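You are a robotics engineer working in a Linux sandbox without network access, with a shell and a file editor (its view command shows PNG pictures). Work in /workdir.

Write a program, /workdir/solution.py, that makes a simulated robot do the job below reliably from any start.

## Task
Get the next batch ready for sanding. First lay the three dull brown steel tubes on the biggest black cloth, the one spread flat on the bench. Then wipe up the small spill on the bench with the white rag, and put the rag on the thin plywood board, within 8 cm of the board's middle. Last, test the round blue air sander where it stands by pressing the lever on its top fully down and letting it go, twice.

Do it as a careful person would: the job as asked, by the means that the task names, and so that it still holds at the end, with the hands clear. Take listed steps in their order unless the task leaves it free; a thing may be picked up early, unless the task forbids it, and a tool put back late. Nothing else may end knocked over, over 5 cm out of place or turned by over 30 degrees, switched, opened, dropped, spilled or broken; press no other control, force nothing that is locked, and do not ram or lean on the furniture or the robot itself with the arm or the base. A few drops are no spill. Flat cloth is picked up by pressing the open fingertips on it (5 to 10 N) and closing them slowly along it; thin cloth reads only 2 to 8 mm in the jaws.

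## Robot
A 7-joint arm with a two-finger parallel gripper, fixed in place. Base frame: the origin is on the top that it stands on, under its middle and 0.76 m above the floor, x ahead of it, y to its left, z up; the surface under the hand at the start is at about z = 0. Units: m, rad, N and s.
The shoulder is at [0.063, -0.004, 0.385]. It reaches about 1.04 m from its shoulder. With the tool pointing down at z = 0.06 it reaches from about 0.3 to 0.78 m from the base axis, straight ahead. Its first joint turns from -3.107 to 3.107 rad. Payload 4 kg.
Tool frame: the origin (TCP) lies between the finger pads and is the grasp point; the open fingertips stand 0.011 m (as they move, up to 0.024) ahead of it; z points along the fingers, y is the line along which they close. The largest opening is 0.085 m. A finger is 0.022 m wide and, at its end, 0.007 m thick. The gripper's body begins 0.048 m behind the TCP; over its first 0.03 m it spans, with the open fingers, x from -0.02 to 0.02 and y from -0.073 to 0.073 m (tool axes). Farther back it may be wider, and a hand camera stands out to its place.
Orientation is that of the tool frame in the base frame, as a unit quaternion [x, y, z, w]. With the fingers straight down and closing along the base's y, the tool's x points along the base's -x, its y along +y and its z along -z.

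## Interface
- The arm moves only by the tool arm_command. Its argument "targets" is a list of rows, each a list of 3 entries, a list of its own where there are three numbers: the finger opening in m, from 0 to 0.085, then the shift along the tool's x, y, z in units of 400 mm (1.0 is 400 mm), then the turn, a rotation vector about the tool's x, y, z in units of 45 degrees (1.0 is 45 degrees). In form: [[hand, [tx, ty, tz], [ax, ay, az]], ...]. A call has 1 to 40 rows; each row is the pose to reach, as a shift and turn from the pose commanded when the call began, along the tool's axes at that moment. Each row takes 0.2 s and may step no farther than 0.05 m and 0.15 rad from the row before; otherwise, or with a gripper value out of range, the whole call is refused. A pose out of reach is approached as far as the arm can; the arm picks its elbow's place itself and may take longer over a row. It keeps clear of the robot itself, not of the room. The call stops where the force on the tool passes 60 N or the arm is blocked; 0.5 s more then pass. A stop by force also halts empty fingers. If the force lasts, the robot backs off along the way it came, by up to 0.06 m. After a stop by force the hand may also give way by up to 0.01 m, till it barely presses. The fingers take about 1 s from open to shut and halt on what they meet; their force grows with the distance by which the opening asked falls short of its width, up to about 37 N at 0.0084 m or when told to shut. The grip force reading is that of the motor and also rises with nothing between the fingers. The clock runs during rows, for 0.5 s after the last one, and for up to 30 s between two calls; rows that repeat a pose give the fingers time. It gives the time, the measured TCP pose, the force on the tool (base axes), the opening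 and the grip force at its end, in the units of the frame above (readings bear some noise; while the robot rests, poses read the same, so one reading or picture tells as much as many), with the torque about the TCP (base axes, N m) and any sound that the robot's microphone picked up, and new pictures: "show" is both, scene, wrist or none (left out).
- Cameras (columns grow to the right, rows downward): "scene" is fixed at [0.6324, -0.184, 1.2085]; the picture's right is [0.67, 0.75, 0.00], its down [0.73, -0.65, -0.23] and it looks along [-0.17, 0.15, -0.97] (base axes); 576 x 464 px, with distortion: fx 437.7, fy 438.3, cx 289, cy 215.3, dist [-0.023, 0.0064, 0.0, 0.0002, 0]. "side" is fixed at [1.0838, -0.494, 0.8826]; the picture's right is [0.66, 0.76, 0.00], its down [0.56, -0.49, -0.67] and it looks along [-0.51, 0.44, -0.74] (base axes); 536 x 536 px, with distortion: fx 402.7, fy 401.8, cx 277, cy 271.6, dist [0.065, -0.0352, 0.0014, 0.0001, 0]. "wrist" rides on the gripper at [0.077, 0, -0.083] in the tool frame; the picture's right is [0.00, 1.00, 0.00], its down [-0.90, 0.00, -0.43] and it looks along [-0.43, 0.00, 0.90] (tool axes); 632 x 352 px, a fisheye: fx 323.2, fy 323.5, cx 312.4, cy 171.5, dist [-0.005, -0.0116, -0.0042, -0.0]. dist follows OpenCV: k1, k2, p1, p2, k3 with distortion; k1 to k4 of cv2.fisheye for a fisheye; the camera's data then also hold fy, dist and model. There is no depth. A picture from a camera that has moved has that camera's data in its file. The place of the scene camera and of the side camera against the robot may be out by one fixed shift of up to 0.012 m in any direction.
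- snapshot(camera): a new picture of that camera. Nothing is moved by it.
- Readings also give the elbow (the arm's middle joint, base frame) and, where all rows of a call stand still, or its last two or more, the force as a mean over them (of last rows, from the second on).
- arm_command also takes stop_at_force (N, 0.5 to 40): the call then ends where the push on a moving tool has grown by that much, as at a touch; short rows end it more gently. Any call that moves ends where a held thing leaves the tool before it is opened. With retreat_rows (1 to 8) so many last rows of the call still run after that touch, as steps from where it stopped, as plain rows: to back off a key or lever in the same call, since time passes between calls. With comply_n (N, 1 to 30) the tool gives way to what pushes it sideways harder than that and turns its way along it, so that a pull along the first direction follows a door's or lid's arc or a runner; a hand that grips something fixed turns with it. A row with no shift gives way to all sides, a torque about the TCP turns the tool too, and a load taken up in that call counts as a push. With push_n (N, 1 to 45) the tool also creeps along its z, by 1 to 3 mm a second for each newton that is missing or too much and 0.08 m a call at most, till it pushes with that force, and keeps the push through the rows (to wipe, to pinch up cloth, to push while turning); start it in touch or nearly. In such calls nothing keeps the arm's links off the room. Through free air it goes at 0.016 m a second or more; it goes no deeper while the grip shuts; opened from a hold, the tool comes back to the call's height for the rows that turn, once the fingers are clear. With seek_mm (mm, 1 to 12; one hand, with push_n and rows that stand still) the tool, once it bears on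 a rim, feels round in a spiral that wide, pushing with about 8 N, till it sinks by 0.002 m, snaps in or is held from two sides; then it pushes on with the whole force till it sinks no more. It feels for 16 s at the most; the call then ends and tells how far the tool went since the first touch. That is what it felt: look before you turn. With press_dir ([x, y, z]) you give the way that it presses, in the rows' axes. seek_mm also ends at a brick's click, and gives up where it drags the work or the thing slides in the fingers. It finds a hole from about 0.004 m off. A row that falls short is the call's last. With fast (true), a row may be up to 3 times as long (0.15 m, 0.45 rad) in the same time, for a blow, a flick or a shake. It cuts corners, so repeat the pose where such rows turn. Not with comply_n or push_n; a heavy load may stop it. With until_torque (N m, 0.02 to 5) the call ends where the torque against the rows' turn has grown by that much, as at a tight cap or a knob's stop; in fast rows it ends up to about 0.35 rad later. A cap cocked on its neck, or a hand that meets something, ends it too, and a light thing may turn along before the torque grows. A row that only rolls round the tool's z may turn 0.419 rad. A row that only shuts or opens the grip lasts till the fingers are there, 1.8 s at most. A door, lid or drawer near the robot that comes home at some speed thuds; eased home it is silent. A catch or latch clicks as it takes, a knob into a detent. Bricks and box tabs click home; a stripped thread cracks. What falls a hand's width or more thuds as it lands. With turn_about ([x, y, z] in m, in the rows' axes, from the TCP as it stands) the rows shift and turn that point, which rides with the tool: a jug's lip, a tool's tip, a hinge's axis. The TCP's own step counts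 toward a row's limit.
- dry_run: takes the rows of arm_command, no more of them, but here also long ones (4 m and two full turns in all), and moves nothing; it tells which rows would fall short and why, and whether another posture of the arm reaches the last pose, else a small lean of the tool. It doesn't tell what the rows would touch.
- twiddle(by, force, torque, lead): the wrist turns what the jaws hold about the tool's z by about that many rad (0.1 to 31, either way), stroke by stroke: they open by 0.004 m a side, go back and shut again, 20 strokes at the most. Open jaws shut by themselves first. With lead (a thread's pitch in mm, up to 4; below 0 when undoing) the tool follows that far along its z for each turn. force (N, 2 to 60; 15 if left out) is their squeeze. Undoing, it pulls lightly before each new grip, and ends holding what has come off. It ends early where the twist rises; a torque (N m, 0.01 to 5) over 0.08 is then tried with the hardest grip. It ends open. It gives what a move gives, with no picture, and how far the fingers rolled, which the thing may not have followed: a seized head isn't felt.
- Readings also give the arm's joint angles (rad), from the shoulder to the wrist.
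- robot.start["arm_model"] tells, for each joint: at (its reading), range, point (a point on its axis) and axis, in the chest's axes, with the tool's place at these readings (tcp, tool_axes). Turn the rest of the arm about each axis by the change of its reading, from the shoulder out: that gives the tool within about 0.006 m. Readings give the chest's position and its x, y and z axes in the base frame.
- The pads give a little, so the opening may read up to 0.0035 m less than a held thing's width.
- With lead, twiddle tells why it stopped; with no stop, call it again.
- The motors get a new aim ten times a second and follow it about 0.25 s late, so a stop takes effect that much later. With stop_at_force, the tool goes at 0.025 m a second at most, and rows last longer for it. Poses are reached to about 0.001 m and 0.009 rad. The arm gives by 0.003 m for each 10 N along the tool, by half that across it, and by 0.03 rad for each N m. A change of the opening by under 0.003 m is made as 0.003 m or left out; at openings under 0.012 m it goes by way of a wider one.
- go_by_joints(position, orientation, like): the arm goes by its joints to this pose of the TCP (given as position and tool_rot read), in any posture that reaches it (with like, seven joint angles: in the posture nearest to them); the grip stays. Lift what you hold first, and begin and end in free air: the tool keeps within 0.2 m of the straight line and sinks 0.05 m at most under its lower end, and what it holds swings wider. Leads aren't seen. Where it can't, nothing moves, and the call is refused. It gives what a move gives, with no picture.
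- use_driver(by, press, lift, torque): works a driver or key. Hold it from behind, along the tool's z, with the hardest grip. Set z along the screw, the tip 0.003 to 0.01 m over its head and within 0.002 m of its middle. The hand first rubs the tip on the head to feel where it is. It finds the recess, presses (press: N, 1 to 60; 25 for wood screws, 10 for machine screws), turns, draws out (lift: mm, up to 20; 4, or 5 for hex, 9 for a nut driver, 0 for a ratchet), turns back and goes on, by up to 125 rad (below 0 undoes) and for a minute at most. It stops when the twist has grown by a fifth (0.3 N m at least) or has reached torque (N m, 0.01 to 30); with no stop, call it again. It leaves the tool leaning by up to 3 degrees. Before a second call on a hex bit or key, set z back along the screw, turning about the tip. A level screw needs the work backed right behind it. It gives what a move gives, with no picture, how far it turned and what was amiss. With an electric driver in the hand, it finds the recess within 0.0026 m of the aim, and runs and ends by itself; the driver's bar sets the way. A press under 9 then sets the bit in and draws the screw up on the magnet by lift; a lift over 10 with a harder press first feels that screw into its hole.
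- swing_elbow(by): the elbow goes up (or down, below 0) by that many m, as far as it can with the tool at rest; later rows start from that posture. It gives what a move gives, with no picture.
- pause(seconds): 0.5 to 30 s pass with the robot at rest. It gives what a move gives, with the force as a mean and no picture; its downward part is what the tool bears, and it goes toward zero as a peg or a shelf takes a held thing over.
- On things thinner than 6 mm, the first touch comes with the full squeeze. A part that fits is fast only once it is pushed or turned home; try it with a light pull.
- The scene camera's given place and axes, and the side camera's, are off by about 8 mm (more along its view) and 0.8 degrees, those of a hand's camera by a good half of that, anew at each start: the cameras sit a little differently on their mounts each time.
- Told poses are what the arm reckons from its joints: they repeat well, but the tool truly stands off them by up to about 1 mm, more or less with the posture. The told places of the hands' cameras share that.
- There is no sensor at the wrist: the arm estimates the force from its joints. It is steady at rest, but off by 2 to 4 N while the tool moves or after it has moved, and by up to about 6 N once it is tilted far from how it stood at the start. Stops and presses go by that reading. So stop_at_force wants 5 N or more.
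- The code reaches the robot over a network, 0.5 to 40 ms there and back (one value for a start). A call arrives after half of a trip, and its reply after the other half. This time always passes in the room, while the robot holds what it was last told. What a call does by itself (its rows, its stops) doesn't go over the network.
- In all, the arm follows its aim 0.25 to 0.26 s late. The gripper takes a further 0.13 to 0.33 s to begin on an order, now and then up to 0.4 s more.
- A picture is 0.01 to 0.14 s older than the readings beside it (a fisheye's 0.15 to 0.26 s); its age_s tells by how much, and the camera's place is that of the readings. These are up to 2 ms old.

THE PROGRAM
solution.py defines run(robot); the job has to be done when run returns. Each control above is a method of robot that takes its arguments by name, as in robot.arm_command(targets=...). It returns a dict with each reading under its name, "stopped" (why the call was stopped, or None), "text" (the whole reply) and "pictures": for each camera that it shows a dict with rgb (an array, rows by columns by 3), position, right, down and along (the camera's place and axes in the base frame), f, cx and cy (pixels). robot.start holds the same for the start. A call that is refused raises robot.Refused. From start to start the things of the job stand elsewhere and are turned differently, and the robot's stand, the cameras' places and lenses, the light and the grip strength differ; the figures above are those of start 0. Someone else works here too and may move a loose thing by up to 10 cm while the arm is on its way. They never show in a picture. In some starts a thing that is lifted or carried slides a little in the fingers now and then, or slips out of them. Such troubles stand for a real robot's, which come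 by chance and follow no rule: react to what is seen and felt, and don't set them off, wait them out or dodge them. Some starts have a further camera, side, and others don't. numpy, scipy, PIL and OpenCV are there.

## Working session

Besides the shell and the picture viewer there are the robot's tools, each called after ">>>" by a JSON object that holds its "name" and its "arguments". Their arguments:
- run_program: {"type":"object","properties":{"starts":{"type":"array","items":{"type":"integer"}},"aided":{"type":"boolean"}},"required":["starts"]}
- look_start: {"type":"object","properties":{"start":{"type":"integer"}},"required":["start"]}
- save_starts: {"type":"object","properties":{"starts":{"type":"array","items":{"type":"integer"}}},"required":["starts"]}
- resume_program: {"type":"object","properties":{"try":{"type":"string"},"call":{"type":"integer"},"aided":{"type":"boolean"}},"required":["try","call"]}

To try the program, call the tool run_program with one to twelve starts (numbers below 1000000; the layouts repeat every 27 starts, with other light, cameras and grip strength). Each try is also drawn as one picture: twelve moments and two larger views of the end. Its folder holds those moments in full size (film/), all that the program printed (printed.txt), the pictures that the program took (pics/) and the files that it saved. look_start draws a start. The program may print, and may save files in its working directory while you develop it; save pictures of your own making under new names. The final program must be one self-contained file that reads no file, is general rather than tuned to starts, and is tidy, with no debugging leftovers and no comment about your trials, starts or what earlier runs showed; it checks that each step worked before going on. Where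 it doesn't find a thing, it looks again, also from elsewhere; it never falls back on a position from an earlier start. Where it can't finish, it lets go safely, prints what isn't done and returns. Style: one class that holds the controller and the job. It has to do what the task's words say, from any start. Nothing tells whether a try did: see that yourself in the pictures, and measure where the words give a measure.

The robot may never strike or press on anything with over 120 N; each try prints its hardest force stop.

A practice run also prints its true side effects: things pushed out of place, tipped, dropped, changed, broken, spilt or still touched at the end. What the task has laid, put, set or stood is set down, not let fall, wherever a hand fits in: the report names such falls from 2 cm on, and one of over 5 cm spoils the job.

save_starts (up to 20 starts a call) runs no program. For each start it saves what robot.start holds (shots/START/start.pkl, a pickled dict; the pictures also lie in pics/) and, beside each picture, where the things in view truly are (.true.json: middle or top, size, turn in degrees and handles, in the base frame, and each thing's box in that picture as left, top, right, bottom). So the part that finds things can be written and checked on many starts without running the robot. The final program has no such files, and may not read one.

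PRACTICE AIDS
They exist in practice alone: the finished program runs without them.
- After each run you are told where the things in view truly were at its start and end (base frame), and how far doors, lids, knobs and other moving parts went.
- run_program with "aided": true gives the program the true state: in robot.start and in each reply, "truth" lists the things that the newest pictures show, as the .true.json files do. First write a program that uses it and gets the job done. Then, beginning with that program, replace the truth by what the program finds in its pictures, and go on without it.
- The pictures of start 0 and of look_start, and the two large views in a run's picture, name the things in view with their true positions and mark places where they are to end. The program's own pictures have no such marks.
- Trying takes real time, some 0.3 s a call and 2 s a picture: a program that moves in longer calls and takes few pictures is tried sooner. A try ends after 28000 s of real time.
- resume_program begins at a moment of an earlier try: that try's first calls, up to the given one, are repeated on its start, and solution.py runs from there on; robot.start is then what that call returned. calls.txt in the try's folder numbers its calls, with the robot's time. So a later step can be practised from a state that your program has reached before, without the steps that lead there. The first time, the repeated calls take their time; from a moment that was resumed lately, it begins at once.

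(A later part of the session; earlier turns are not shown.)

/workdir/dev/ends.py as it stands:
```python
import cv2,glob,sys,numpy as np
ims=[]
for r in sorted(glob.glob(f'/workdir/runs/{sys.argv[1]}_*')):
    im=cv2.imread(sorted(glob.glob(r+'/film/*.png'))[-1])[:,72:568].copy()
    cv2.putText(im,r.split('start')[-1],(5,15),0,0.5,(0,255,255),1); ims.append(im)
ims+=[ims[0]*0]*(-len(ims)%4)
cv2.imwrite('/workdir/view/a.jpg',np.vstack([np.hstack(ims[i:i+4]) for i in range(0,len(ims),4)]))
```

>>> {"name": "run_program", "arguments": {"starts": [344654,422591,182311,490417,54101,199946,452130,766992,261852,886086,953415,587976]}}

```text
start 344654: the program ran to its end; ended at 260 s after 156 calls; force stops 0; side effects: none; picture: runs/020_start344654/film.png
truly, at the start (base frame, m): dull steel tube middle [0.861, 0.276, 0.006], turned -66.0 degrees; black work cloth middle [0.404, 0.318, 0.001], its own corners [[0.051, 0.54, 0.001], [0.105, 0.115, 0.001], [0.733, 0.19, 0.001], [0.725, 0.548, 0.001]], 100% lying open; dull steel tube middle [0.617, -0.007, 0.006], turned 2.0 degrees; dull steel tube middle [0.587, -0.07, 0.006], turned 0.0 degrees; white rag middle [0.278, 0.115, 0.011], its own corners [[0.121, 0.116, 0.002], [0.2, 0.057, 0.001], [0.452, 0.034, 0.001], [0.335, 0.219, 0.001]], 90% lying open; plywood offcut middle [0.599, -0.212, 0.005], turned -91.0 degrees; sander lever middle [0.18, -0.271, 0.107], turned to -11.0 degrees (shut -11.0, open 1.0); sanded steel tube middle [0.229, 0.487, 0.018], turned -13.0 degrees; sanded steel tube middle [0.24, 0.498, 0.018], turned -13.0 degrees; sanded steel tube middle [0.234, 0.479, 0.007], turned -13.0 degrees; sanded steel tube middle [0.24, 0.491, 0.007], turned -13.0 degrees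; sanded steel tube middle [0.245, 0.531, 0.028], turned -13.0 degrees; sanded steel tube middle [0.248, 0.503, 0.007], turned -13.0 degrees; sanded steel tube middle [0.238, 0.512, 0.018], turned -13.0 degrees; sanded steel tube middle [0.24, 0.525, 0.017], turned -13.0 degrees; sanded steel tube middle [0.24, 0.538, 0.017], turned -13.0 degrees
truly, at the end (base frame, m): dull steel tube middle [0.475, 0.404, 0.007], turned 180.0 degrees; black work cloth middle [0.404, 0.318, 0.001], its own corners [[0.051, 0.54, 0.001], [0.106, 0.113, 0.001], [0.73, 0.191, 0.001], [0.725, 0.547, 0.001]], 100% lying open; dull steel tube middle [0.501, 0.284, 0.007], turned 0.0 degrees; dull steel tube middle [0.492, 0.344, 0.007], turned 0.0 degrees; white rag middle [0.63, -0.219, 0.02], its own corners [[0.648, -0.164, 0.013], [0.654, -0.256, 0.012], [0.645, -0.334, 0.0], [0.66, -0.14, 0.007]], 48% lying open; plywood offcut middle [0.599, -0.212, 0.005], turned -91.0 degrees; sander lever middle [0.18, -0.273, 0.107], turned to -11.0 degrees (shut -11.0, open 1.0); air sander middle [0.18, -0.285, 0.058], turned -92.0 degrees; sander pad middle [0.181, -0.262, 0.008], turned to 2.4 degrees (shut 0.0, open 360.0); used P240 sanding disc middle [0.181, -0.262, 0.0], turned -90.0 degrees; blow gun trigger middle [0.27, -0.466, 0.011], turned to -0.0 degrees (shut 0.0, open 15.0); sanding block middle [0.351, -0.25, 0.015], turned -12.0 degrees; blow gun middle [0.3, -0.446, 0.011], turned -90.0 degrees; black air hose middle [0.428, -0.534, 0.011]
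truly, parts that move: sander lever turns from -11 (shut) to 1 (open) degrees: -11 at the start, -11 to 1 on the way, -11 at the end; red air valve turns from 90 (shut) to 0 (open) degrees: 0 at the start, 0 to 0 on the way, 0 at the end; pressure knob turns from 0 (shut) to 270 (open) degrees: 210 at the start, 210 to 210 on the way, 210 at the end; sander pad turns from 0 (shut) to 360 (open) degrees: -0 at the start, -0 to 3 on the way, 2.4 at the end; blow gun trigger turns from 0 (shut) to 15 (open) degrees: -0 at the start, -0 to -0 on the way, -0 at the end
The job is done.

start 422591: the program ran to its end; ended at 218 s after 135 calls; force stops 0; side effects: none; picture: runs/020_start422591/film.png
truly, at the start (base frame, m): dull steel tube middle [0.837, 0.09, 0.006], turned 114.0 degrees; black work cloth middle [0.404, 0.318, 0.001], its own corners [[0.051, 0.54, 0.001], [0.105, 0.115, 0.001], [0.733, 0.19, 0.001], [0.725, 0.548, 0.001]], 100% lying open; dull steel tube middle [0.53, -0.02, 0.006], turned 0.0 degrees; dull steel tube middle [0.72, -0.078, 0.006], turned -90.0 degrees; white rag middle [0.278, 0.115, 0.011], its own corners [[0.121, 0.116, 0.002], [0.2, 0.057, 0.001], [0.452, 0.034, 0.001], [0.335, 0.219, 0.001]], 90% lying open; plywood offcut middle [0.528, -0.228, 0.005], turned 180.0 degrees; sander lever middle [0.18, -0.271, 0.107], turned to -11.0 degrees (shut -11.0, open 1.0)
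truly, at the end (base frame, m): dull steel tube middle [0.478, 0.26, 0.007], turned -180.0 degrees; black work cloth middle [0.404, 0.317, 0.001], its own corners [[0.051, 0.54, 0.001], [0.105, 0.114, 0.001], [0.733, 0.19, 0.001], [0.725, 0.548, 0.001]], 100% lying open; dull steel tube middle [0.481, 0.32, 0.007], turned 0.0 degrees; dull steel tube middle [0.479, 0.379, 0.007], turned -180.0 degrees; white rag middle [0.535, -0.254, 0.021], its own corners [[0.605, -0.254, 0.015], [0.515, -0.288, 0.009], [0.425, -0.346, 0.008], [0.617, -0.255, 0.016]], 50% lying open; plywood offcut middle [0.528, -0.228, 0.005], turned 180.0 degrees; sander lever middle [0.181, -0.273, 0.107], turned to -11.0 degrees (shut -11.0, open 1.0); air sander middle [0.18, -0.286, 0.058], turned -91.0 degrees; sander pad middle [0.181, -0.262, 0.008], turned to 1.1 degrees (shut 0.0, open 360.0); used P240 sanding disc middle [0.181, -0.262, 0.0], turned -90.0 degrees; blow gun trigger middle [0.27, -0.466, 0.011], turned to -0.0 degrees (shut 0.0, open 15.0); sanding block middle [0.351, -0.248, 0.015], turned -7.0 degrees; blow gun middle [0.3, -0.446, 0.011], turned -90.0 degrees; black air hose middle [0.428, -0.534, 0.011]; pressure knob middle [0.536, -0.623, 0.218], turned to 210.0 degrees (shut 0.0, open 270.0); red air valve middle [0.506, -0.67, 0.309], turned to 0.0 degrees (shut 90.0, open 0.0)
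truly, parts that move: sander lever turns from -11 (shut) to 1 (open) degrees: -11 at the start, -11 to 1 on the way, -11 at the end; red air valve turns from 90 (shut) to 0 (open) degrees: 0 at the start, 0 to 0 on the way, 0 at the end; pressure knob turns from 0 (shut) to 270 (open) degrees: 210 at the start, 210 to 210 on the way, 210 at the end; sander pad turns from 0 (shut) to 360 (open) degrees: -0 at the start, -0.1 to 2.8 on the way, 1.1 at the end; blow gun trigger turns from 0 (shut) to 15 (open) degrees: -0 at the start, -0 to -0 on the way, -0 at the end
The job is done.

start 182311: the program ran to its end; ended at 220 s after 136 calls; force stops 0; side effects: none; picture: runs/020_start182311/film.png
truly, at the start (base frame, m): dull steel tube middle [0.879, 0.223, 0.006], turned 50.0 degrees; black work cloth middle [0.404, 0.318, 0.001], its own corners [[0.051, 0.54, 0.001], [0.105, 0.115, 0.001], [0.733, 0.19, 0.001], [0.725, 0.548, 0.001]], 100% lying open; dull steel tube middle [0.53, -0.02, 0.006], turned 0.0 degrees; dull steel tube middle [0.777, -0.091, 0.006], turned -93.0 degrees; white rag middle [0.278, 0.115, 0.011], its own corners [[0.121, 0.116, 0.002], [0.2, 0.057, 0.001], [0.452, 0.034, 0.001], [0.335, 0.219, 0.001]], 90% lying open; plywood offcut middle [0.599, -0.185, 0.005], turned -92.0 degrees; sander lever middle [0.18, -0.271, 0.107], turned to -11.0 degrees (shut -11.0, open 1.0); pressure knob middle [0.536, -0.623, 0.218], turned to 210.0 degrees (shut 0.0, open 270.0); red air valve middle [0.506, -0.67, 0.309], turned to 0.0 degrees (shut 90.0, open 0.0); sanding block middle [0.35, -0.24, 0.015], turned -10.0 degrees; blow gun middle [0.3, -0.446, 0.011], turned -90.0 degrees; black air hose middle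 [0.428, -0.534, 0.011]; blow gun trigger middle [0.27, -0.466, 0.011], turned to -0.0 degrees (shut 0.0, open 15.0); air sander middle [0.18, -0.284, 0.058], turned -90.0 degrees; sander pad middle [0.18, -0.26, 0.008], turned to -0.0 degrees (shut 0.0, open 360.0); used P240 sanding disc middle [0.18, -0.26, 0.0], turned -90.0 degrees
truly, at the end (base frame, m): dull steel tube middle [0.477, 0.415, 0.007], turned 0.0 degrees; black work cloth middle [0.404, 0.318, 0.001], its own corners [[0.051, 0.54, 0.001], [0.106, 0.114, 0.001], [0.733, 0.19, 0.001], [0.725, 0.548, 0.001]], 100% lying open; dull steel tube middle [0.493, 0.344, 0.007], turned 0.0 degrees; dull steel tube middle [0.52, 0.284, 0.007], turned -180.0 degrees; white rag middle [0.626, -0.189, 0.022], its own corners [[0.654, -0.117, 0.012], [0.617, -0.208, 0.01], [0.648, -0.322, 0.014], [0.675, -0.123, 0.012]], 50% lying open; plywood offcut middle [0.599, -0.185, 0.005], turned -92.0 degrees; sander lever middle [0.181, -0.273, 0.107], turned to -11.0 degrees (shut -11.0, open 1.0); air sander middle [0.18, -0.286, 0.058], turned -90.0 degrees; sander pad middle [0.181, -0.262, 0.008], turned to 0.8 degrees (shut 0.0, open 360.0); used P240 sanding disc middle [0.181, -0.262, 0.0], turned -90.0 degrees; blow gun trigger middle [0.27, -0.466, 0.011], turned to -0.0 degrees (shut 0.0, open 15.0); sanding block middle [0.349, -0.259, 0.015], turned -7.0 degrees; blow gun middle [0.3, -0.446, 0.011], turned -90.0 degrees; black air hose middle [0.428, -0.534, 0.011]; pressure knob middle [0.536, -0.623, 0.218], turned to 210.0 degrees (shut 0.0, open 270.0); red air valve middle [0.506, -0.67, 0.309], turned to 0.0 degrees (shut 90.0, open 0.0)
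truly, parts that move: sander lever turns from -11 (shut) to 1 (open) degrees: -11 at the start, -11 to 1 on the way, -11 at the end; pressure knob turns from 0 (shut) to 270 (open) degrees: 210 at the start, 210 to 210 on the way, 210 at the end; red air valve turns from 90 (shut) to 0 (open) degrees: 0 at the start, 0 to 0 on the way, 0 at the end; blow gun trigger turns from 0 (shut) to 15 (open) degrees: -0 at the start, -0 to -0 on the way, -0 at the end; sander pad turns from 0 (shut) to 360 (open) degrees: -0 at the start, -0.2 to 6.3 on the way, 0.8 at the end
The job is done.

start 490417: the program ran to its end; ended at 236 s after 149 calls; force stops 0; side effects: none; picture: runs/020_start490417/film.png
truly, at the start (base frame, m): dull steel tube middle [0.891, 0.195, 0.007], turned 134.0 degrees; black work cloth middle [0.504, 0.317, 0.001], its own corners [[0.151, 0.54, 0.001], [0.205, 0.114, 0.001], [0.833, 0.19, 0.001], [0.825, 0.548, 0.001]], 100% lying open; dull steel tube middle [0.63, -0.02, 0.006], turned 0.0 degrees; dull steel tube middle [0.687, -0.07, 0.006], turned 0.0 degrees; white rag middle [0.378, 0.115, 0.011], its own corners [[0.221, 0.116, 0.002], [0.3, 0.057, 0.001], [0.552, 0.034, 0.001], [0.435, 0.219, 0.001]], 90% lying open; plywood offcut middle [0.701, -0.206, 0.005], turned 97.0 degrees; sander lever middle [0.28, -0.271, 0.107], turned to -11.0 degrees (shut -11.0, open 1.0); sanding block middle [0.45, -0.24, 0.015], turned -10.0 degrees; air sander middle [0.28, -0.284, 0.058], turned -90.0 degrees; sander pad middle [0.28, -0.26, 0.008], turned to -0.0 degrees (shut 0.0, open 360.0); used P240 sanding disc middle [0.28, -0.26, 0.0], turned -90.0 degrees
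truly, at the end (base frame, m): dull steel tube middle [0.561, 0.26, 0.007], turned 180.0 degrees; black work cloth middle [0.504, 0.317, 0.001], its own corners [[0.151, 0.54, 0.001], [0.205, 0.114, 0.001], [0.833, 0.19, 0.001], [0.825, 0.548, 0.001]], 100% lying open; dull steel tube middle [0.573, 0.331, 0.007], turned 0.0 degrees; dull steel tube middle [0.574, 0.392, 0.007], turned 0.0 degrees; white rag middle [0.731, -0.203, 0.021], its own corners [[0.725, -0.162, 0.012], [0.736, -0.246, 0.01], [0.749, -0.321, 0.0], [0.778, -0.121, 0.014]], 49% lying open; plywood offcut middle [0.701, -0.206, 0.005], turned 97.0 degrees; sander lever middle [0.281, -0.274, 0.107], turned to -11.0 degrees (shut -11.0, open 1.0); air sander middle [0.281, -0.287, 0.058], turned -91.0 degrees; sander pad middle [0.281, -0.263, 0.008], turned to 1.8 degrees (shut 0.0, open 360.0); used P240 sanding disc middle [0.281, -0.263, 0.0], turned -90.0 degrees; sanding block middle [0.45, -0.243, 0.015], turned -11.0 degrees; blow gun trigger middle [0.37, -0.466, 0.011], turned to -0.0 degrees (shut 0.0, open 15.0); blow gun middle [0.4, -0.446, 0.011], turned -90.0 degrees
truly, parts that move: sander lever turns from -11 (shut) to 1 (open) degrees: -11 at the start, -11 to 1 on the way, -11 at the end; sander pad turns from 0 (shut) to 360 (open) degrees: -0 at the start, -0 to 5.6 on the way, 1.8 at the end; red air valve turns from 90 (shut) to 0 (open) degrees: 0 at the start, 0 to 0 on the way, 0 at the end; pressure knob turns from 0 (shut) to 270 (open) degrees: 210 at the start, 210 to 210 on the way, 210 at the end; blow gun trigger turns from 0 (shut) to 15 (open) degrees: -0 at the start, -0 to -0 on the way, -0 at the end
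The job is done.

start 54101: the program ran to its end; ended at 247 s after 158 calls; force stops 0; side effects: none; picture: runs/020_start54101/film.png
truly, at the start (base frame, m): dull steel tube middle [0.585, 0.651, 0.007], turned -97.0 degrees; black work cloth middle [0.273, 0.369, 0.001], its own corners [[-0.134, 0.276, 0.001], [0.205, 0.014, 0.001], [0.596, 0.512, 0.001], [0.337, 0.759, 0.001]], 100% lying open; dull steel tube middle [0.601, 0.219, 0.006], turned 45.0 degrees; dull steel tube middle [0.693, 0.238, 0.006], turned -139.0 degrees; white rag middle [0.327, 0.137, 0.011], its own corners [[0.216, 0.026, 0.002], [0.313, 0.041, 0.001], [0.507, 0.202, 0.001], [0.294, 0.25, 0.001]], 90% lying open; plywood offcut middle [0.778, 0.071, 0.005], turned 45.0 degrees; sander lever middle [0.531, -0.206, 0.107], turned to -11.0 degrees (shut -11.0, open 1.0)
truly, at the end (base frame, m): dull steel tube middle [0.37, 0.431, 0.007], turned -130.0 degrees; black work cloth middle [0.273, 0.369, 0.001], its own corners [[-0.134, 0.276, 0.001], [0.207, 0.014, 0.001], [0.596, 0.512, 0.001], [0.337, 0.759, 0.001]], 100% lying open; dull steel tube middle [0.323, 0.458, 0.007], turned 50.0 degrees; dull steel tube middle [0.287, 0.504, 0.007], turned -130.0 degrees; white rag middle [0.784, 0.08, 0.025], its own corners [[0.767, 0.087, 0.01], [0.758, 0.128, 0.015], [0.727, 0.168, 0.012], [0.79, -0.015, 0.037]], 44% lying open; plywood offcut middle [0.778, 0.071, 0.005], turned 45.0 degrees; sander lever middle [0.532, -0.208, 0.107], turned to -11.0 degrees (shut -11.0, open 1.0); air sander middle [0.541, -0.217, 0.058], turned -46.0 degrees; sander pad middle [0.525, -0.2, 0.008], turned to 1.7 degrees (shut 0.0, open 360.0); used P240 sanding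 disc middle [0.525, -0.2, 0.0], turned -45.0 degrees; sanding block middle [0.63, -0.064, 0.015], turned 35.0 degrees; blow gun trigger middle [0.733, -0.28, 0.011], turned to -0.0 degrees (shut 0.0, open 15.0); blow gun middle [0.74, -0.244, 0.011], turned -45.0 degrees
truly, parts that move: sander lever turns from -11 (shut) to 1 (open) degrees: -11 at the start, -11 to 1 on the way, -11 at the end; sander pad turns from 0 (shut) to 360 (open) degrees: -0 at the start, -0.1 to 5.1 on the way, 1.7 at the end; pressure knob turns from 0 (shut) to 270 (open) degrees: 210 at the start, 210 to 210 on the way, 210 at the end; blow gun trigger turns from 0 (shut) to 15 (open) degrees: -0 at the start, -0 to -0 on the way, -0 at the end; red air valve turns from 90 (shut) to 0 (open) degrees: 0 at the start, 0 to 0 on the way, 0 at the end
The job is done.

start 199946: the program ran to its end; ended at 218 s after 132 calls; force stops 0; side effects: none; picture: runs/020_start199946/film.png
truly, at the start (base frame, m): dull steel tube middle [0.883, 0.162, 0.006], turned -126.0 degrees; black work cloth middle [0.404, 0.318, 0.001], its own corners [[0.051, 0.54, 0.001], [0.105, 0.115, 0.001], [0.733, 0.19, 0.001], [0.725, 0.548, 0.001]], 100% lying open; dull steel tube middle [0.479, 0.004, 0.006], turned -3.0 degrees; dull steel tube middle [0.587, -0.07, 0.006], turned 0.0 degrees; white rag middle [0.278, 0.115, 0.011], its own corners [[0.121, 0.116, 0.002], [0.2, 0.057, 0.001], [0.452, 0.034, 0.001], [0.335, 0.219, 0.001]], 90% lying open; plywood offcut middle [0.55, -0.25, 0.005], turned 0.0 degrees; sander lever middle [0.18, -0.271, 0.107], turned to -11.0 degrees (shut -11.0, open 1.0); sanding block middle [0.35, -0.24, 0.015], turned -10.0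 degrees
truly, at the end (base frame, m): dull steel tube middle [0.516, 0.378, 0.007], turned 170.0 degrees; black work cloth middle [0.404, 0.318, 0.001], its own corners [[0.051, 0.54, 0.001], [0.105, 0.114, 0.001], [0.733, 0.19, 0.001], [0.725, 0.548, 0.001]], 100% lying open; dull steel tube middle [0.458, 0.283, 0.007], turned -10.0 degrees; dull steel tube middle [0.48, 0.331, 0.007], turned -10.0 degrees; white rag middle [0.556, -0.275, 0.02], its own corners [[0.573, -0.245, 0.01], [0.516, -0.276, 0.012], [0.418, -0.324, 0.002], [0.632, -0.33, 0.01]], 57% lying open; plywood offcut middle [0.55, -0.25, 0.005], turned 0.0 degrees; sander lever middle [0.18, -0.273, 0.107], turned to -11.0 degrees (shut -11.0, open 1.0); air sander middle [0.181, -0.285, 0.058], turned -89.0 degrees; sander pad middle [0.18, -0.261, 0.008], turned to -0.7 degrees (shut 0.0, open 360.0); used P240 sanding disc middle [0.18, -0.261, 0.0], turned -90.0 degrees; blow gun trigger middle [0.27, -0.466, 0.011], turned to -0.0 degrees (shut 0.0, open 15.0); sanding block middle [0.35, -0.24, 0.015], turned -10.0 degrees; blow gun middle [0.3, -0.446, 0.011], turned -90.0 degrees; black air hose middle [0.428, -0.534, 0.011]; pressure knob middle [0.536, -0.623, 0.218], turned to 210.0 degrees (shut 0.0, open 270.0); red air valve middle [0.506, -0.67, 0.309], turned to 0.0 degrees (shut 90.0, open 0.0)
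truly, parts that move: sander lever turns from -11 (shut) to 1 (open) degrees: -11 at the start, -11 to 1 on the way, -11 at the end; red air valve turns from 90 (shut) to 0 (open) degrees: 0 at the start, 0 to 0 on the way, 0 at the end; pressure knob turns from 0 (shut) to 270 (open) degrees: 210 at the start, 210 to 210 on the way, 210 at the end; sander pad turns from 0 (shut) to 360 (open) degrees: -0 at the start, -1.1 to 7 on the way, -0.7 at the end; blow gun trigger turns from 0 (shut) to 15 (open) degrees: -0 at the start, -0 to -0 on the way, -0 at the end
The job is done.

start 452130: the program ran to its end; ended at 253 s after 158 calls; force stops 0; side effects: none; picture: runs/020_start452130/film.png
truly, at the start (base frame, m): dull steel tube middle [0.865, 0.157, 0.006], turned -136.0 degrees; black work cloth middle [0.404, 0.318, 0.001], its own corners [[0.051, 0.54, 0.001], [0.105, 0.115, 0.001], [0.733, 0.19, 0.001], [0.725, 0.548, 0.001]], 100% lying open; dull steel tube middle [0.53, -0.02, 0.006], turned 0.0 degrees; dull steel tube middle [0.672, -0.098, 0.006], turned -178.0 degrees; white rag middle [0.278, 0.115, 0.011], its own corners [[0.121, 0.116, 0.002], [0.2, 0.057, 0.001], [0.452, 0.034, 0.001], [0.335, 0.219, 0.001]], 90% lying open; plywood offcut middle [0.55, -0.25, 0.005], turned 0.0 degrees; sander lever middle [0.18, -0.271, 0.107], turned to -11.0 degrees (shut -11.0, open 1.0); sanding block middle [0.35, -0.24, 0.015], turned -10.0 degrees
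truly, at the end (base frame, m): dull steel tube middle [0.465, 0.392, 0.007], turned 170.0 degrees; black work cloth middle [0.404, 0.318, 0.001], its own corners [[0.051, 0.54, 0.001], [0.106, 0.114, 0.001], [0.733, 0.19, 0.001], [0.725, 0.548, 0.001]], 100% lying open; dull steel tube middle [0.481, 0.332, 0.007], turned -10.0 degrees; dull steel tube middle [0.456, 0.284, 0.007], turned 170.0 degrees; white rag middle [0.558, -0.243, 0.023], its own corners [[0.525, -0.208, 0.013], [0.549, -0.262, 0.014], [0.544, -0.364, 0.009], [0.628, -0.18, 0.009]], 49% lying open; plywood offcut middle [0.55, -0.25, 0.005], turned 0.0 degrees; sander lever middle [0.181, -0.273, 0.107], turned to -11.0 degrees (shut -11.0, open 1.0); air sander middle [0.181, -0.286, 0.058], turned -89.0 degrees; sander pad middle [0.181, -0.262, 0.008], turned to -0.7 degrees (shut 0.0, open 360.0); used P240 sanding disc middle [0.181, -0.262, 0.0], turned -90.0 degrees; blow gun trigger middle [0.27, -0.466, 0.011], turned to -0.0 degrees (shut 0.0, open 15.0); sanding block middle [0.35, -0.244, 0.015], turned -11.0 degrees; blow gun middle [0.3, -0.446, 0.011], turned -90.0 degrees; black air hose middle [0.428, -0.534, 0.011]; red air valve middle [0.506, -0.67, 0.309], turned to 0.0 degrees (shut 90.0, open 0.0); pressure knob middle [0.536, -0.623, 0.218], turned to 210.0 degrees (shut 0.0, open 270.0)
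truly, parts that move: sander lever turns from -11 (shut) to 1 (open) degrees: -11 at the start, -11 to 1 on the way, -11 at the end; red air valve turns from 90 (shut) to 0 (open) degrees: 0 at the start, 0 to 0 on the way, 0 at the end; pressure knob turns from 0 (shut) to 270 (open) degrees: 210 at the start, 210 to 210 on the way, 210 at the end; sander pad turns from 0 (shut) to 360 (open) degrees: -0 at the start, -1 to 7.8 on the way, -0.7 at the end; blow gun trigger turns from 0 (shut) to 15 (open) degrees: -0 at the start, -0 to -0 on the way, -0 at the end
The job is done.

start 766992: the program ran to its end; ended at 251 s after 154 calls; force stops 0; side effects: none; picture: runs/020_start766992/film.png
truly, at the start (base frame, m): dull steel tube middle [0.869, 0.167, 0.006], turned -71.0 degrees; black work cloth middle [0.404, 0.318, 0.001], its own corners [[0.051, 0.54, 0.001], [0.105, 0.115, 0.001], [0.733, 0.19, 0.001], [0.725, 0.548, 0.001]], 100% lying open; dull steel tube middle [0.599, -0.029, 0.006], turned 5.0 degrees; dull steel tube middle [0.592, -0.078, 0.006], turned 180.0 degrees; white rag middle [0.278, 0.115, 0.011], its own corners [[0.121, 0.116, 0.002], [0.2, 0.057, 0.001], [0.452, 0.034, 0.001], [0.335, 0.219, 0.001]], 90% lying open; plywood offcut middle [0.55, -0.25, 0.005], turned 0.0 degrees; sander lever middle [0.18, -0.271, 0.107], turned to -11.0 degrees (shut -11.0, open 1.0); sanding block middle [0.35, -0.24, 0.015], turned -10.0 degrees; tube stand middle [0.71, -0.415, 0.038], turned -90.0 degrees; air sander middle [0.18, -0.284, 0.058], turned -90.0 degrees
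truly, at the end (base frame, m): dull steel tube middle [0.515, 0.272, 0.007], turned -180.0 degrees; black work cloth middle [0.404, 0.318, 0.001], its own corners [[0.051, 0.54, 0.001], [0.106, 0.114, 0.001], [0.733, 0.19, 0.001], [0.725, 0.548, 0.001]], 100% lying open; dull steel tube middle [0.479, 0.392, 0.007], turned 0.0 degrees; dull steel tube middle [0.482, 0.332, 0.007], turned 180.0 degrees; white rag middle [0.577, -0.237, 0.018], its own corners [[0.668, -0.126, 0.006], [0.573, -0.152, 0.01], [0.419, -0.279, 0.005], [0.619, -0.34, 0.009]], 77% lying open; plywood offcut middle [0.55, -0.25, 0.005], turned 0.0 degrees; sander lever middle [0.18, -0.273, 0.107], turned to -11.0 degrees (shut -11.0, open 1.0); air sander middle [0.18, -0.286, 0.058], turned -91.0 degrees; sander pad middle [0.181, -0.262, 0.008], turned to 0.9 degrees (shut 0.0, open 360.0); used P240 sanding disc middle [0.181, -0.262, 0.0], turned -90.0 degrees; blow gun trigger middle [0.27, -0.466, 0.011], turned to -0.0 degrees (shut 0.0, open 15.0); sanding block middle [0.35, -0.24, 0.015], turned -10.0 degrees; blow gun middle [0.3, -0.446, 0.011], turned -90.0 degrees; black air hose middle [0.428, -0.534, 0.011]; pressure knob middle [0.536, -0.623, 0.218], turned to 210.0 degrees (shut 0.0, open 270.0); red air valve middle [0.506, -0.67, 0.309], turned to 0.0 degrees (shut 90.0, open 0.0)
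truly, parts that move: sander lever turns from -11 (shut) to 1 (open) degrees: -11 at the start, -11 to 1 on the way, -11 at the end; red air valve turns from 90 (shut) to 0 (open) degrees: 0 at the start, 0 to 0 on the way, 0 at the end; pressure knob turns from 0 (shut) to 270 (open) degrees: 210 at the start, 210 to 210 on the way, 210 at the end; sander pad turns from 0 (shut) to 360 (open) degrees: -0 at the start, -0 to 6.2 on the way, 0.9 at the end; blow gun trigger turns from 0 (shut) to 15 (open) degrees: -0 at the start, -0 to -0 on the way, -0 at the end
The job is done.

start 261852: the program ran to its end; ended at 229 s after 144 calls; force stops 0; side effects: none; picture: runs/020_start261852/film.png
truly, at the start (base frame, m): dull steel tube middle [0.852, 0.192, 0.006], turned 93.0 degrees; black work cloth middle [0.404, 0.318, 0.001], its own corners [[0.051, 0.54, 0.001], [0.105, 0.115, 0.001], [0.733, 0.19, 0.001], [0.725, 0.548, 0.001]], 100% lying open; dull steel tube middle [0.53, -0.02, 0.006], turned 0.0 degrees; dull steel tube middle [0.774, -0.097, 0.006], turned 2.0 degrees; white rag middle [0.278, 0.115, 0.011], its own corners [[0.121, 0.116, 0.002], [0.2, 0.057, 0.001], [0.452, 0.034, 0.001], [0.335, 0.219, 0.001]], 90% lying open; plywood offcut middle [0.55, -0.25, 0.005], turned 0.0 degrees; sander lever middle [0.18, -0.271, 0.107], turned to -11.0 degrees (shut -11.0, open 1.0); sanded steel tube middle [0.229, 0.487, 0.018], turned -13.0 degrees; sanded steel tube middle [0.24, 0.498, 0.018], turned -13.0 degrees; sanded steel tube middle [0.234, 0.479, 0.007], turned -13.0 degrees; sanded steel tube middle [0.24, 0.491, 0.007], turned -13.0 degrees; sanded steel tube middle [0.238, 0.512, 0.018], turned -13.0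 degrees; sanded steel tube middle [0.245, 0.531, 0.028], turned -13.0 degrees; sanded steel tube middle [0.248, 0.503, 0.007], turned -13.0 degrees; sanded steel tube middle [0.24, 0.525, 0.017], turned -13.0 degrees; sanded steel tube middle [0.24, 0.538, 0.017], turned -13.0 degrees
truly, at the end (base frame, m): dull steel tube middle [0.487, 0.393, 0.007], turned 1.0 degrees; black work cloth middle [0.404, 0.318, 0.001], its own corners [[0.051, 0.54, 0.001], [0.106, 0.114, 0.001], [0.732, 0.19, 0.001], [0.725, 0.548, 0.001]], 100% lying open; dull steel tube middle [0.492, 0.333, 0.007], turned 0.0 degrees; dull steel tube middle [0.512, 0.286, 0.007], turned 0.0 degrees; white rag middle [0.553, -0.257, 0.021], its own corners [[0.526, -0.226, 0.01], [0.51, -0.243, 0.009], [0.446, -0.29, 0.006], [0.643, -0.3, 0.007]], 49% lying open; plywood offcut middle [0.55, -0.25, 0.005], turned 0.0 degrees; sander lever middle [0.18, -0.273, 0.107], turned to -11.0 degrees (shut -11.0, open 1.0); air sander middle [0.18, -0.285, 0.058], turned -92.0 degrees; sander pad middle [0.181, -0.261, 0.008], turned to 2.1 degrees (shut 0.0, open 360.0); used P240 sanding disc middle [0.181, -0.261, 0.0], turned -90.0 degrees; blow gun trigger middle [0.27, -0.466, 0.011], turned to -0.0 degrees (shut 0.0, open 15.0); sanding block middle [0.351, -0.245, 0.015], turned -10.0 degrees; blow gun middle [0.3, -0.446, 0.011], turned -90.0 degrees; black air hose middle [0.428, -0.534, 0.011]; pressure knob middle [0.536, -0.623, 0.218], turned to 210.0 degrees (shut 0.0, open 270.0); red air valve middle [0.506, -0.67, 0.309], turned to 0.0 degrees (shut 90.0, open 0.0)
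truly, parts that move: sander lever turns from -11 (shut) to 1 (open) degrees: -11 at the start, -11 to 1 on the way, -11 at the end; red air valve turns from 90 (shut) to 0 (open) degrees: 0 at the start, 0 to 0 on the way, 0 at the end; pressure knob turns from 0 (shut) to 270 (open) degrees: 210 at the start, 210 to 210 on the way, 210 at the end; sander pad turns from 0 (shut) to 360 (open) degrees: -0 at the start, -0.6 to 3.5 on the way, 2.1 at the end; blow gun trigger turns from 0 (shut) to 15 (open) degrees: -0 at the start, -0 to -0 on the way, -0 at the end
The job is done.

start 886086: the program ran to its end; ended at 238 s after 142 calls; force stops 0; side effects: none; picture: runs/020_start886086/film.png
truly, at the start (base frame, m): dull steel tube middle [0.922, 0.215, 0.006], turned 129.0 degrees; black work cloth middle [0.404, 0.318, 0.001], its own corners [[0.051, 0.54, 0.001], [0.105, 0.115, 0.001], [0.733, 0.19, 0.001], [0.725, 0.548, 0.001]], 100% lying open; dull steel tube middle [0.518, -0.081, 0.006], turned -87.0 degrees; dull steel tube middle [0.704, -0.077, 0.006], turned 1.0 degrees; white rag middle [0.278, 0.115, 0.011], its own corners [[0.121, 0.116, 0.002], [0.2, 0.057, 0.001], [0.452, 0.034, 0.001], [0.335, 0.219, 0.001]], 90% lying open; plywood offcut middle [0.686, -0.212, 0.005], turned 85.0 degrees; sander lever middle [0.18, -0.271, 0.107], turned to -11.0 degrees (shut -11.0, open 1.0); sanding block middle [0.35, -0.24, 0.015], turned -10.0 degrees; tube stand middle [0.71, -0.415, 0.038], turned -90.0 degrees
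truly, at the end (base frame, m): dull steel tube middle [0.486, 0.415, 0.007], turned 180.0 degrees; black work cloth middle [0.404, 0.318, 0.001], its own corners [[0.051, 0.54, 0.001], [0.107, 0.113, 0.001], [0.733, 0.19, 0.001], [0.725, 0.548, 0.001]], 100% lying open; dull steel tube middle [0.485, 0.344, 0.007], turned -180.0 degrees; dull steel tube middle [0.478, 0.283, 0.007], turned 0.0 degrees; white rag middle [0.684, -0.184, 0.019], its own corners [[0.58, -0.086, 0.007], [0.597, -0.183, 0.01], [0.722, -0.34, 0.016], [0.787, -0.142, 0.009]], 76% lying open; plywood offcut middle [0.686, -0.212, 0.005], turned 85.0 degrees; sander lever middle [0.181, -0.273, 0.107], turned to -11.0 degrees (shut -11.0, open 1.0); air sander middle [0.18, -0.285, 0.058], turned -93.0 degrees; sander pad middle [0.181, -0.262, 0.008], turned to 2.9 degrees (shut 0.0, open 360.0); used P240 sanding disc middle [0.181, -0.262, 0.0], turned -90.0 degrees; blow gun trigger middle [0.27, -0.466, 0.011], turned to -0.0 degrees (shut 0.0, open 15.0); sanding block middle [0.35, -0.241, 0.015], turned -10.0 degrees; blow gun middle [0.3, -0.446, 0.011], turned -90.0 degrees; black air hose middle [0.428, -0.534, 0.011]; pressure knob middle [0.536, -0.623, 0.218], turned to 210.0 degrees (shut 0.0, open 270.0); red air valve middle [0.506, -0.67, 0.309], turned to 0.0 degrees (shut 90.0, open 0.0)
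truly, parts that move: sander lever turns from -11 (shut) to 1 (open) degrees: -11 at the start, -11 to 1 on the way, -11 at the end; red air valve turns from 90 (shut) to 0 (open) degrees: 0 at the start, 0 to 0 on the way, 0 at the end; pressure knob turns from 0 (shut) to 270 (open) degrees: 210 at the start, 210 to 210 on the way, 210 at the end; sander pad turns from 0 (shut) to 360 (open) degrees: -0 at the start, -0 to 4.3 on the way, 2.9 at the end; blow gun trigger turns from 0 (shut) to 15 (open) degrees: -0 at the start, -0 to -0 on the way, -0 at the end
The job is done.

start 953415: the program ran to its end; ended at 246 s after 147 calls; force stops 0; side effects: none; picture: runs/020_start953415/film.png
truly, at the start (base frame, m): dull steel tube middle [0.868, 0.257, 0.007], turned 135.0 degrees; black work cloth middle [0.504, 0.367, 0.001], its own corners [[0.151, 0.59, 0.001], [0.205, 0.164, 0.001], [0.833, 0.24, 0.001], [0.825, 0.598, 0.001]], 100% lying open; dull steel tube middle [0.63, 0.03, 0.006], turned 0.0 degrees; dull steel tube middle [0.687, -0.02, 0.006], turned 0.0 degrees; white rag middle [0.378, 0.165, 0.011], its own corners [[0.221, 0.166, 0.002], [0.3, 0.107, 0.001], [0.552, 0.084, 0.001], [0.435, 0.269, 0.001]], 90% lying open; plywood offcut middle [0.817, -0.138, 0.005], turned 90.0 degrees; sander lever middle [0.28, -0.221, 0.107], turned to -11.0 degrees (shut -11.0, open 1.0); pressure knob middle [0.636, -0.573, 0.218], turned to 210.0 degrees (shut 0.0, open 270.0); red air valve middle [0.606, -0.62, 0.309], turned to 0.0 degrees (shut 90.0, open 0.0); blow gun middle [0.4, -0.396, 0.011], turned -90.0 degrees; blow gun trigger middle [0.37, -0.416, 0.011], turned to -0.0 degrees (shut 0.0, open 15.0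); black air hose middle [0.528, -0.484, 0.011]; sanding block middle [0.45, -0.19, 0.015], turned -10.0 degrees; air sander middle [0.28, -0.234, 0.058], turned -90.0 degrees; sander pad middle [0.28, -0.21, 0.008], turned to -0.0 degrees (shut 0.0, open 360.0); used P240 sanding disc middle [0.28, -0.21, 0.0], turned -90.0 degrees
truly, at the end (base frame, m): dull steel tube middle [0.588, 0.439, 0.007], turned 170.0 degrees; black work cloth middle [0.504, 0.367, 0.001], its own corners [[0.151, 0.59, 0.001], [0.206, 0.164, 0.001], [0.833, 0.24, 0.001], [0.825, 0.597, 0.001]], 100% lying open; dull steel tube middle [0.563, 0.379, 0.007], turned -10.0 degrees; dull steel tube middle [0.539, 0.33, 0.007], turned -10.0 degrees; white rag middle [0.829, -0.131, 0.02], its own corners [[0.847, -0.122, 0.012], [0.789, -0.183, 0.011], [0.904, -0.238, 0.005], [0.875, -0.034, 0.004]], 59% lying open; plywood offcut middle [0.817, -0.138, 0.005], turned 90.0 degrees; sander lever middle [0.281, -0.223, 0.107], turned to -11.0 degrees (shut -11.0, open 1.0); air sander middle [0.281, -0.236, 0.058], turned -89.0 degrees; sander pad middle [0.281, -0.212, 0.008], turned to -0.7 degrees (shut 0.0, open 360.0); used P240 sanding disc middle [0.281, -0.212, 0.0], turned -90.0 degrees; sanding block middle [0.45, -0.191, 0.015], turned -10.0 degrees; blow gun trigger middle [0.37, -0.416, 0.011], turned to -0.0 degrees (shut 0.0, open 15.0); blow gun middle [0.4, -0.396, 0.011], turned -90.0 degrees; black air hose middle [0.528, -0.484, 0.011]; pressure knob middle [0.636, -0.573, 0.218], turned to 210.0 degrees (shut 0.0, open 270.0); red air valve middle [0.606, -0.62, 0.309], turned to 0.0 degrees (shut 90.0, open 0.0)
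truly, parts that move: sander lever turns from -11 (shut) to 1 (open) degrees: -11 at the start, -11 to 1 on the way, -11 at the end; pressure knob turns from 0 (shut) to 270 (open) degrees: 210 at the start, 210 to 210 on the way, 210 at the end; red air valve turns from 90 (shut) to 0 (open) degrees: 0 at the start, 0 to 0 on the way, 0 at the end; blow gun trigger turns from 0 (shut) to 15 (open) degrees: -0 at the start, -0 to -0 on the way, -0 at the end; sander pad turns from 0 (shut) to 360 (open) degrees: -0 at the start, -0.7 to 5 on the way, -0.7 at the end
The job is done.

start 587976: the program ran to its end; ended at 215 s after 132 calls; force stops 0; side effects: none; picture: runs/020_start587976/film.png
truly, at the start (base frame, m): dull steel tube middle [0.91, 0.097, 0.006], turned 142.0 degrees; black work cloth middle [0.404, 0.318, 0.001], its own corners [[0.051, 0.54, 0.001], [0.105, 0.115, 0.001], [0.733, 0.19, 0.001], [0.725, 0.548, 0.001]], 100% lying open; dull steel tube middle [0.53, -0.02, 0.006], turned 0.0 degrees; dull steel tube middle [0.587, -0.07, 0.006], turned 0.0 degrees; white rag middle [0.278, 0.115, 0.011], its own corners [[0.121, 0.116, 0.002], [0.2, 0.057, 0.001], [0.452, 0.034, 0.001], [0.335, 0.219, 0.001]], 90% lying open; plywood offcut middle [0.55, -0.25, 0.005], turned 0.0 degrees; sander lever middle [0.18, -0.271, 0.107], turned to -11.0 degrees (shut -11.0, open 1.0); sanded steel tube middle [0.24, 0.498, 0.018], turned -13.0 degrees; sanded steel tube middle [0.229, 0.487, 0.018], turned -13.0 degrees; sanded steel tube middle [0.234, 0.479, 0.007], turned -13.0 degrees; sanded steel tube middle [0.24, 0.491, 0.007], turned -13.0 degrees; sanded steel tube middle [0.248, 0.503, 0.007], turned -13.0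 degrees; sanded steel tube middle [0.245, 0.531, 0.028], turned -13.0 degrees; sanded steel tube middle [0.238, 0.512, 0.018], turned -13.0 degrees; sanded steel tube middle [0.24, 0.525, 0.017], turned -13.0 degrees; sanded steel tube middle [0.24, 0.538, 0.017], turned -13.0 degrees
truly, at the end (base frame, m): dull steel tube middle [0.452, 0.391, 0.007], turned 170.0 degrees; black work cloth middle [0.404, 0.318, 0.001], its own corners [[0.051, 0.54, 0.001], [0.106, 0.114, 0.001], [0.733, 0.19, 0.001], [0.725, 0.548, 0.001]], 100% lying open; dull steel tube middle [0.454, 0.283, 0.007], turned -10.0 degrees; dull steel tube middle [0.478, 0.332, 0.007], turned -10.0 degrees; white rag middle [0.573, -0.246, 0.019], its own corners [[0.665, -0.22, 0.016], [0.578, -0.175, 0.01], [0.436, -0.339, 0.011], [0.647, -0.298, 0.008]], 67% lying open; plywood offcut middle [0.55, -0.25, 0.005], turned 0.0 degrees; sander lever middle [0.181, -0.273, 0.107], turned to -11.0 degrees (shut -11.0, open 1.0); air sander middle [0.181, -0.286, 0.058], turned -90.0 degrees; sander pad middle [0.181, -0.262, 0.008], turned to 0.5 degrees (shut 0.0, open 360.0); used P240 sanding disc middle [0.181, -0.262, 0.0], turned -90.0 degrees; blow gun trigger middle [0.27, -0.466, 0.011], turned to -0.0 degrees (shut 0.0, open 15.0); sanding block middle [0.35, -0.242, 0.015], turned -11.0 degrees; blow gun middle [0.3, -0.446, 0.011], turned -90.0 degrees; black air hose middle [0.428, -0.534, 0.011]; pressure knob middle [0.536, -0.623, 0.218], turned to 210.0 degrees (shut 0.0, open 270.0); red air valve middle [0.506, -0.67, 0.309], turned to 0.0 degrees (shut 90.0, open 0.0)
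truly, parts that move: sander lever turns from -11 (shut) to 1 (open) degrees: -11 at the start, -11 to 1 on the way, -11 at the end; red air valve turns from 90 (shut) to 0 (open) degrees: 0 at the start, 0 to 0 on the way, 0 at the end; pressure knob turns from 0 (shut) to 270 (open) degrees: 210 at the start, 210 to 210 on the way, 210 at the end; sander pad turns from 0 (shut) to 360 (open) degrees: -0 at the start, -0 to 3.8 on the way, 0.5 at the end; blow gun trigger turns from 0 (shut) to 15 (open) degrees: -0 at the start, -0 to -0 on the way, -0 at the end
The job is done.
```

```bash
cd /workdir && python3 dev/ends.py 020 && ls runs/020_start344654 runs/020_start344654/pics | head -30; tail -40 runs/020_start344654/calls.txt | cut -c1-220
```

```text
runs/020_start344654:
calls.txt
film
film.png
pics
printed.txt
solution.py

runs/020_start344654/pics:
000_scene.json
000_scene.png
000_side.json
000_side.png
000_wrist.json
000_wrist.png
002_scene.json
002_scene.png
003_wrist.json
003_wrist.png
004_side.json
004_side.png
006_scene.json
006_scene.png
007_wrist.json
007_wrist.png
008_side.json
008_side.png
010_scene.json
010_scene.png
011_wrist.json
117 213.7 s snapshot
118 213.8 s snapshot
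119 215.7 s arm_command
120 215.8 s snapshot
121 218.0 s arm_command
122 218.0 s snapshot
123 218.1 s snapshot
124 218.1 s snapshot
125 220.2 s arm_command
126 221.9 s arm_command
127 223.7 s arm_command
128 227.8 s arm_command
129 227.8 s snapshot
130 227.9 s snapshot
131 227.9 s snapshot
132 227.9 s snapshot
133 230.2 s arm_command
134 230.2 s snapshot
135 233.7 s arm_command
136 233.7 s snapshot
137 239.4 s arm_command
138 239.4 s snapshot
139 239.4 s snapshot
140 240.8 s arm_command
141 240.8 s snapshot
142 241.9 s arm_command
143 243.9 s arm_command
144 244.8 s arm_command
145 245.7 s arm_command
146 246.6 s arm_command
147 247.6 s arm_command
148 249.9 s arm_command
149 250.8 s arm_command
150 252.7 s arm_command
151 253.7 s arm_command
152 254.6 s arm_command
153 255.5 s arm_command
154 256.4 s arm_command
155 258.8 s arm_command
156 260.5 s arm_command
```

View /workdir/view/a.jpg

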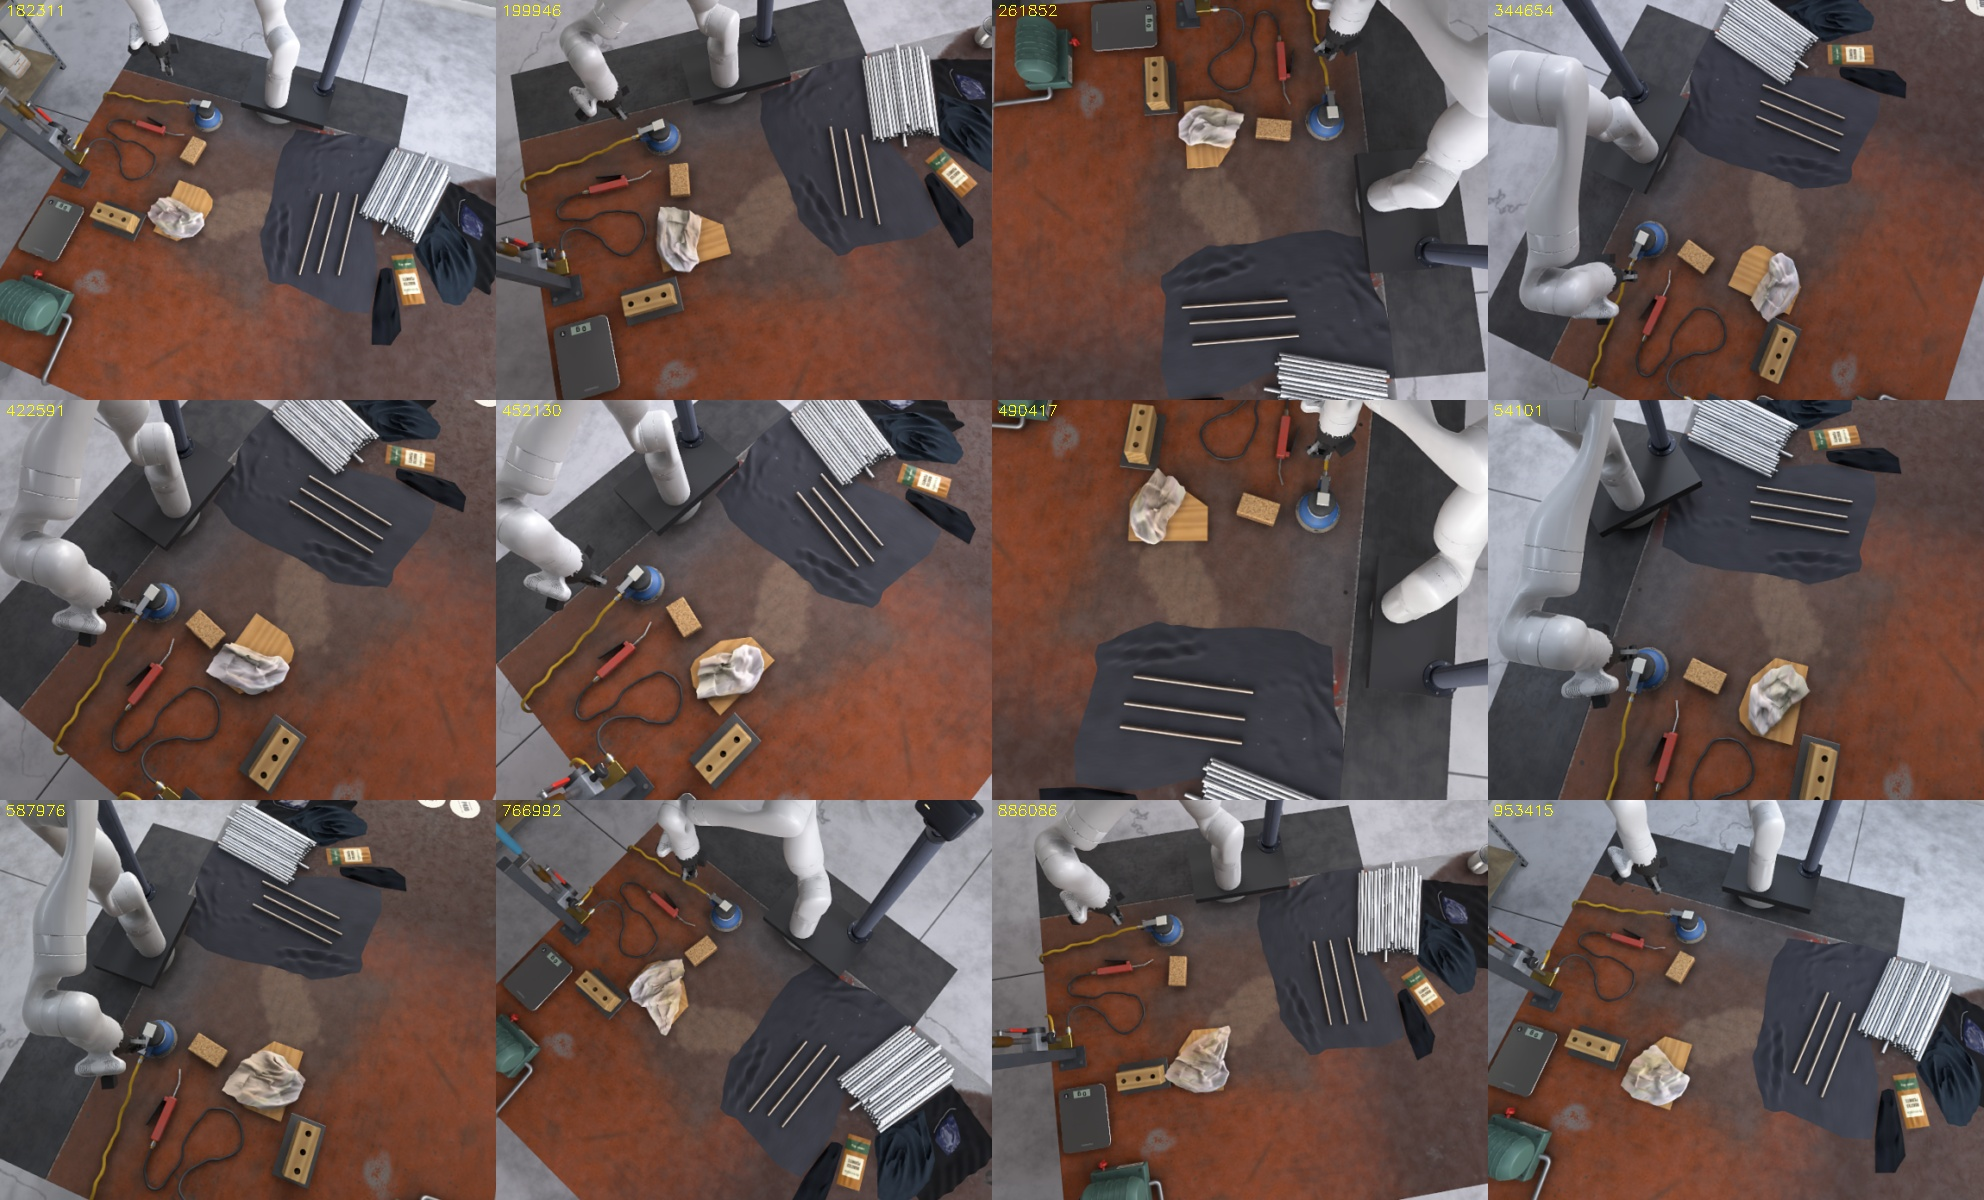

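```bash
cd /workdir/dev && cat > spillcheck.py <<'E'
import sys,glob,json,cv2,numpy as np,importlib.util
spec=importlib.util.spec_from_file_location('sol','/workdir/solution.py'); sol=importlib.util.module_from_spec(spec); spec.loader.exec_module(sol)
def load(p):
    d=json.load(open(p[:-4]+'.json')); d={k:(np.array(v) if isinstance(v,list) else v) for k,v in d.items()}
    return d,cv2.imread(p)
rows=[]
for r in sorted(sum((glob.glob(f'/workdir/runs/{a}_*') for a in sys.argv[1:]),[])):
    w=sorted(glob.glob(r+'/pics/*_wrist.png'))
    first=cv2.imread(sorted(glob.glob(r+'/film/*.png'))[0])[:,72:568]
    a=cv2.resize(first,(310,250),interpolation=cv2.INTER_AREA)
    b=cv2.resize(cv2.imread(w[-5])[:,90:540],(320,250),interpolation=cv2.INTER_AREA)
    im=np.hstack([a,b]); cv2.putText(im,r.split('start')[-1]+' '+w[-5].split('/')[-1],(5,15),0,0.5,(0,255,255),1); rows.append(im)
rows+=[rows[0]*0]*(-len(rows)%3)
cv2.imwrite('/workdir/view/b.jpg',np.vstack([np.hstack(rows[i:i+3]) for i in range(0,len(rows),3)]))
E
python3 spillcheck.py 020; ls ../runs/020_start344654/pics | grep png | tail -12
```

```text
145_scene.png
146_wrist.png
147_side.png
152_wrist.png
153_scene.png
154_wrist.png
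155_side.png
157_wrist.png
159_wrist.png
161_wrist.png
162_wrist.png
165_wrist.png
```

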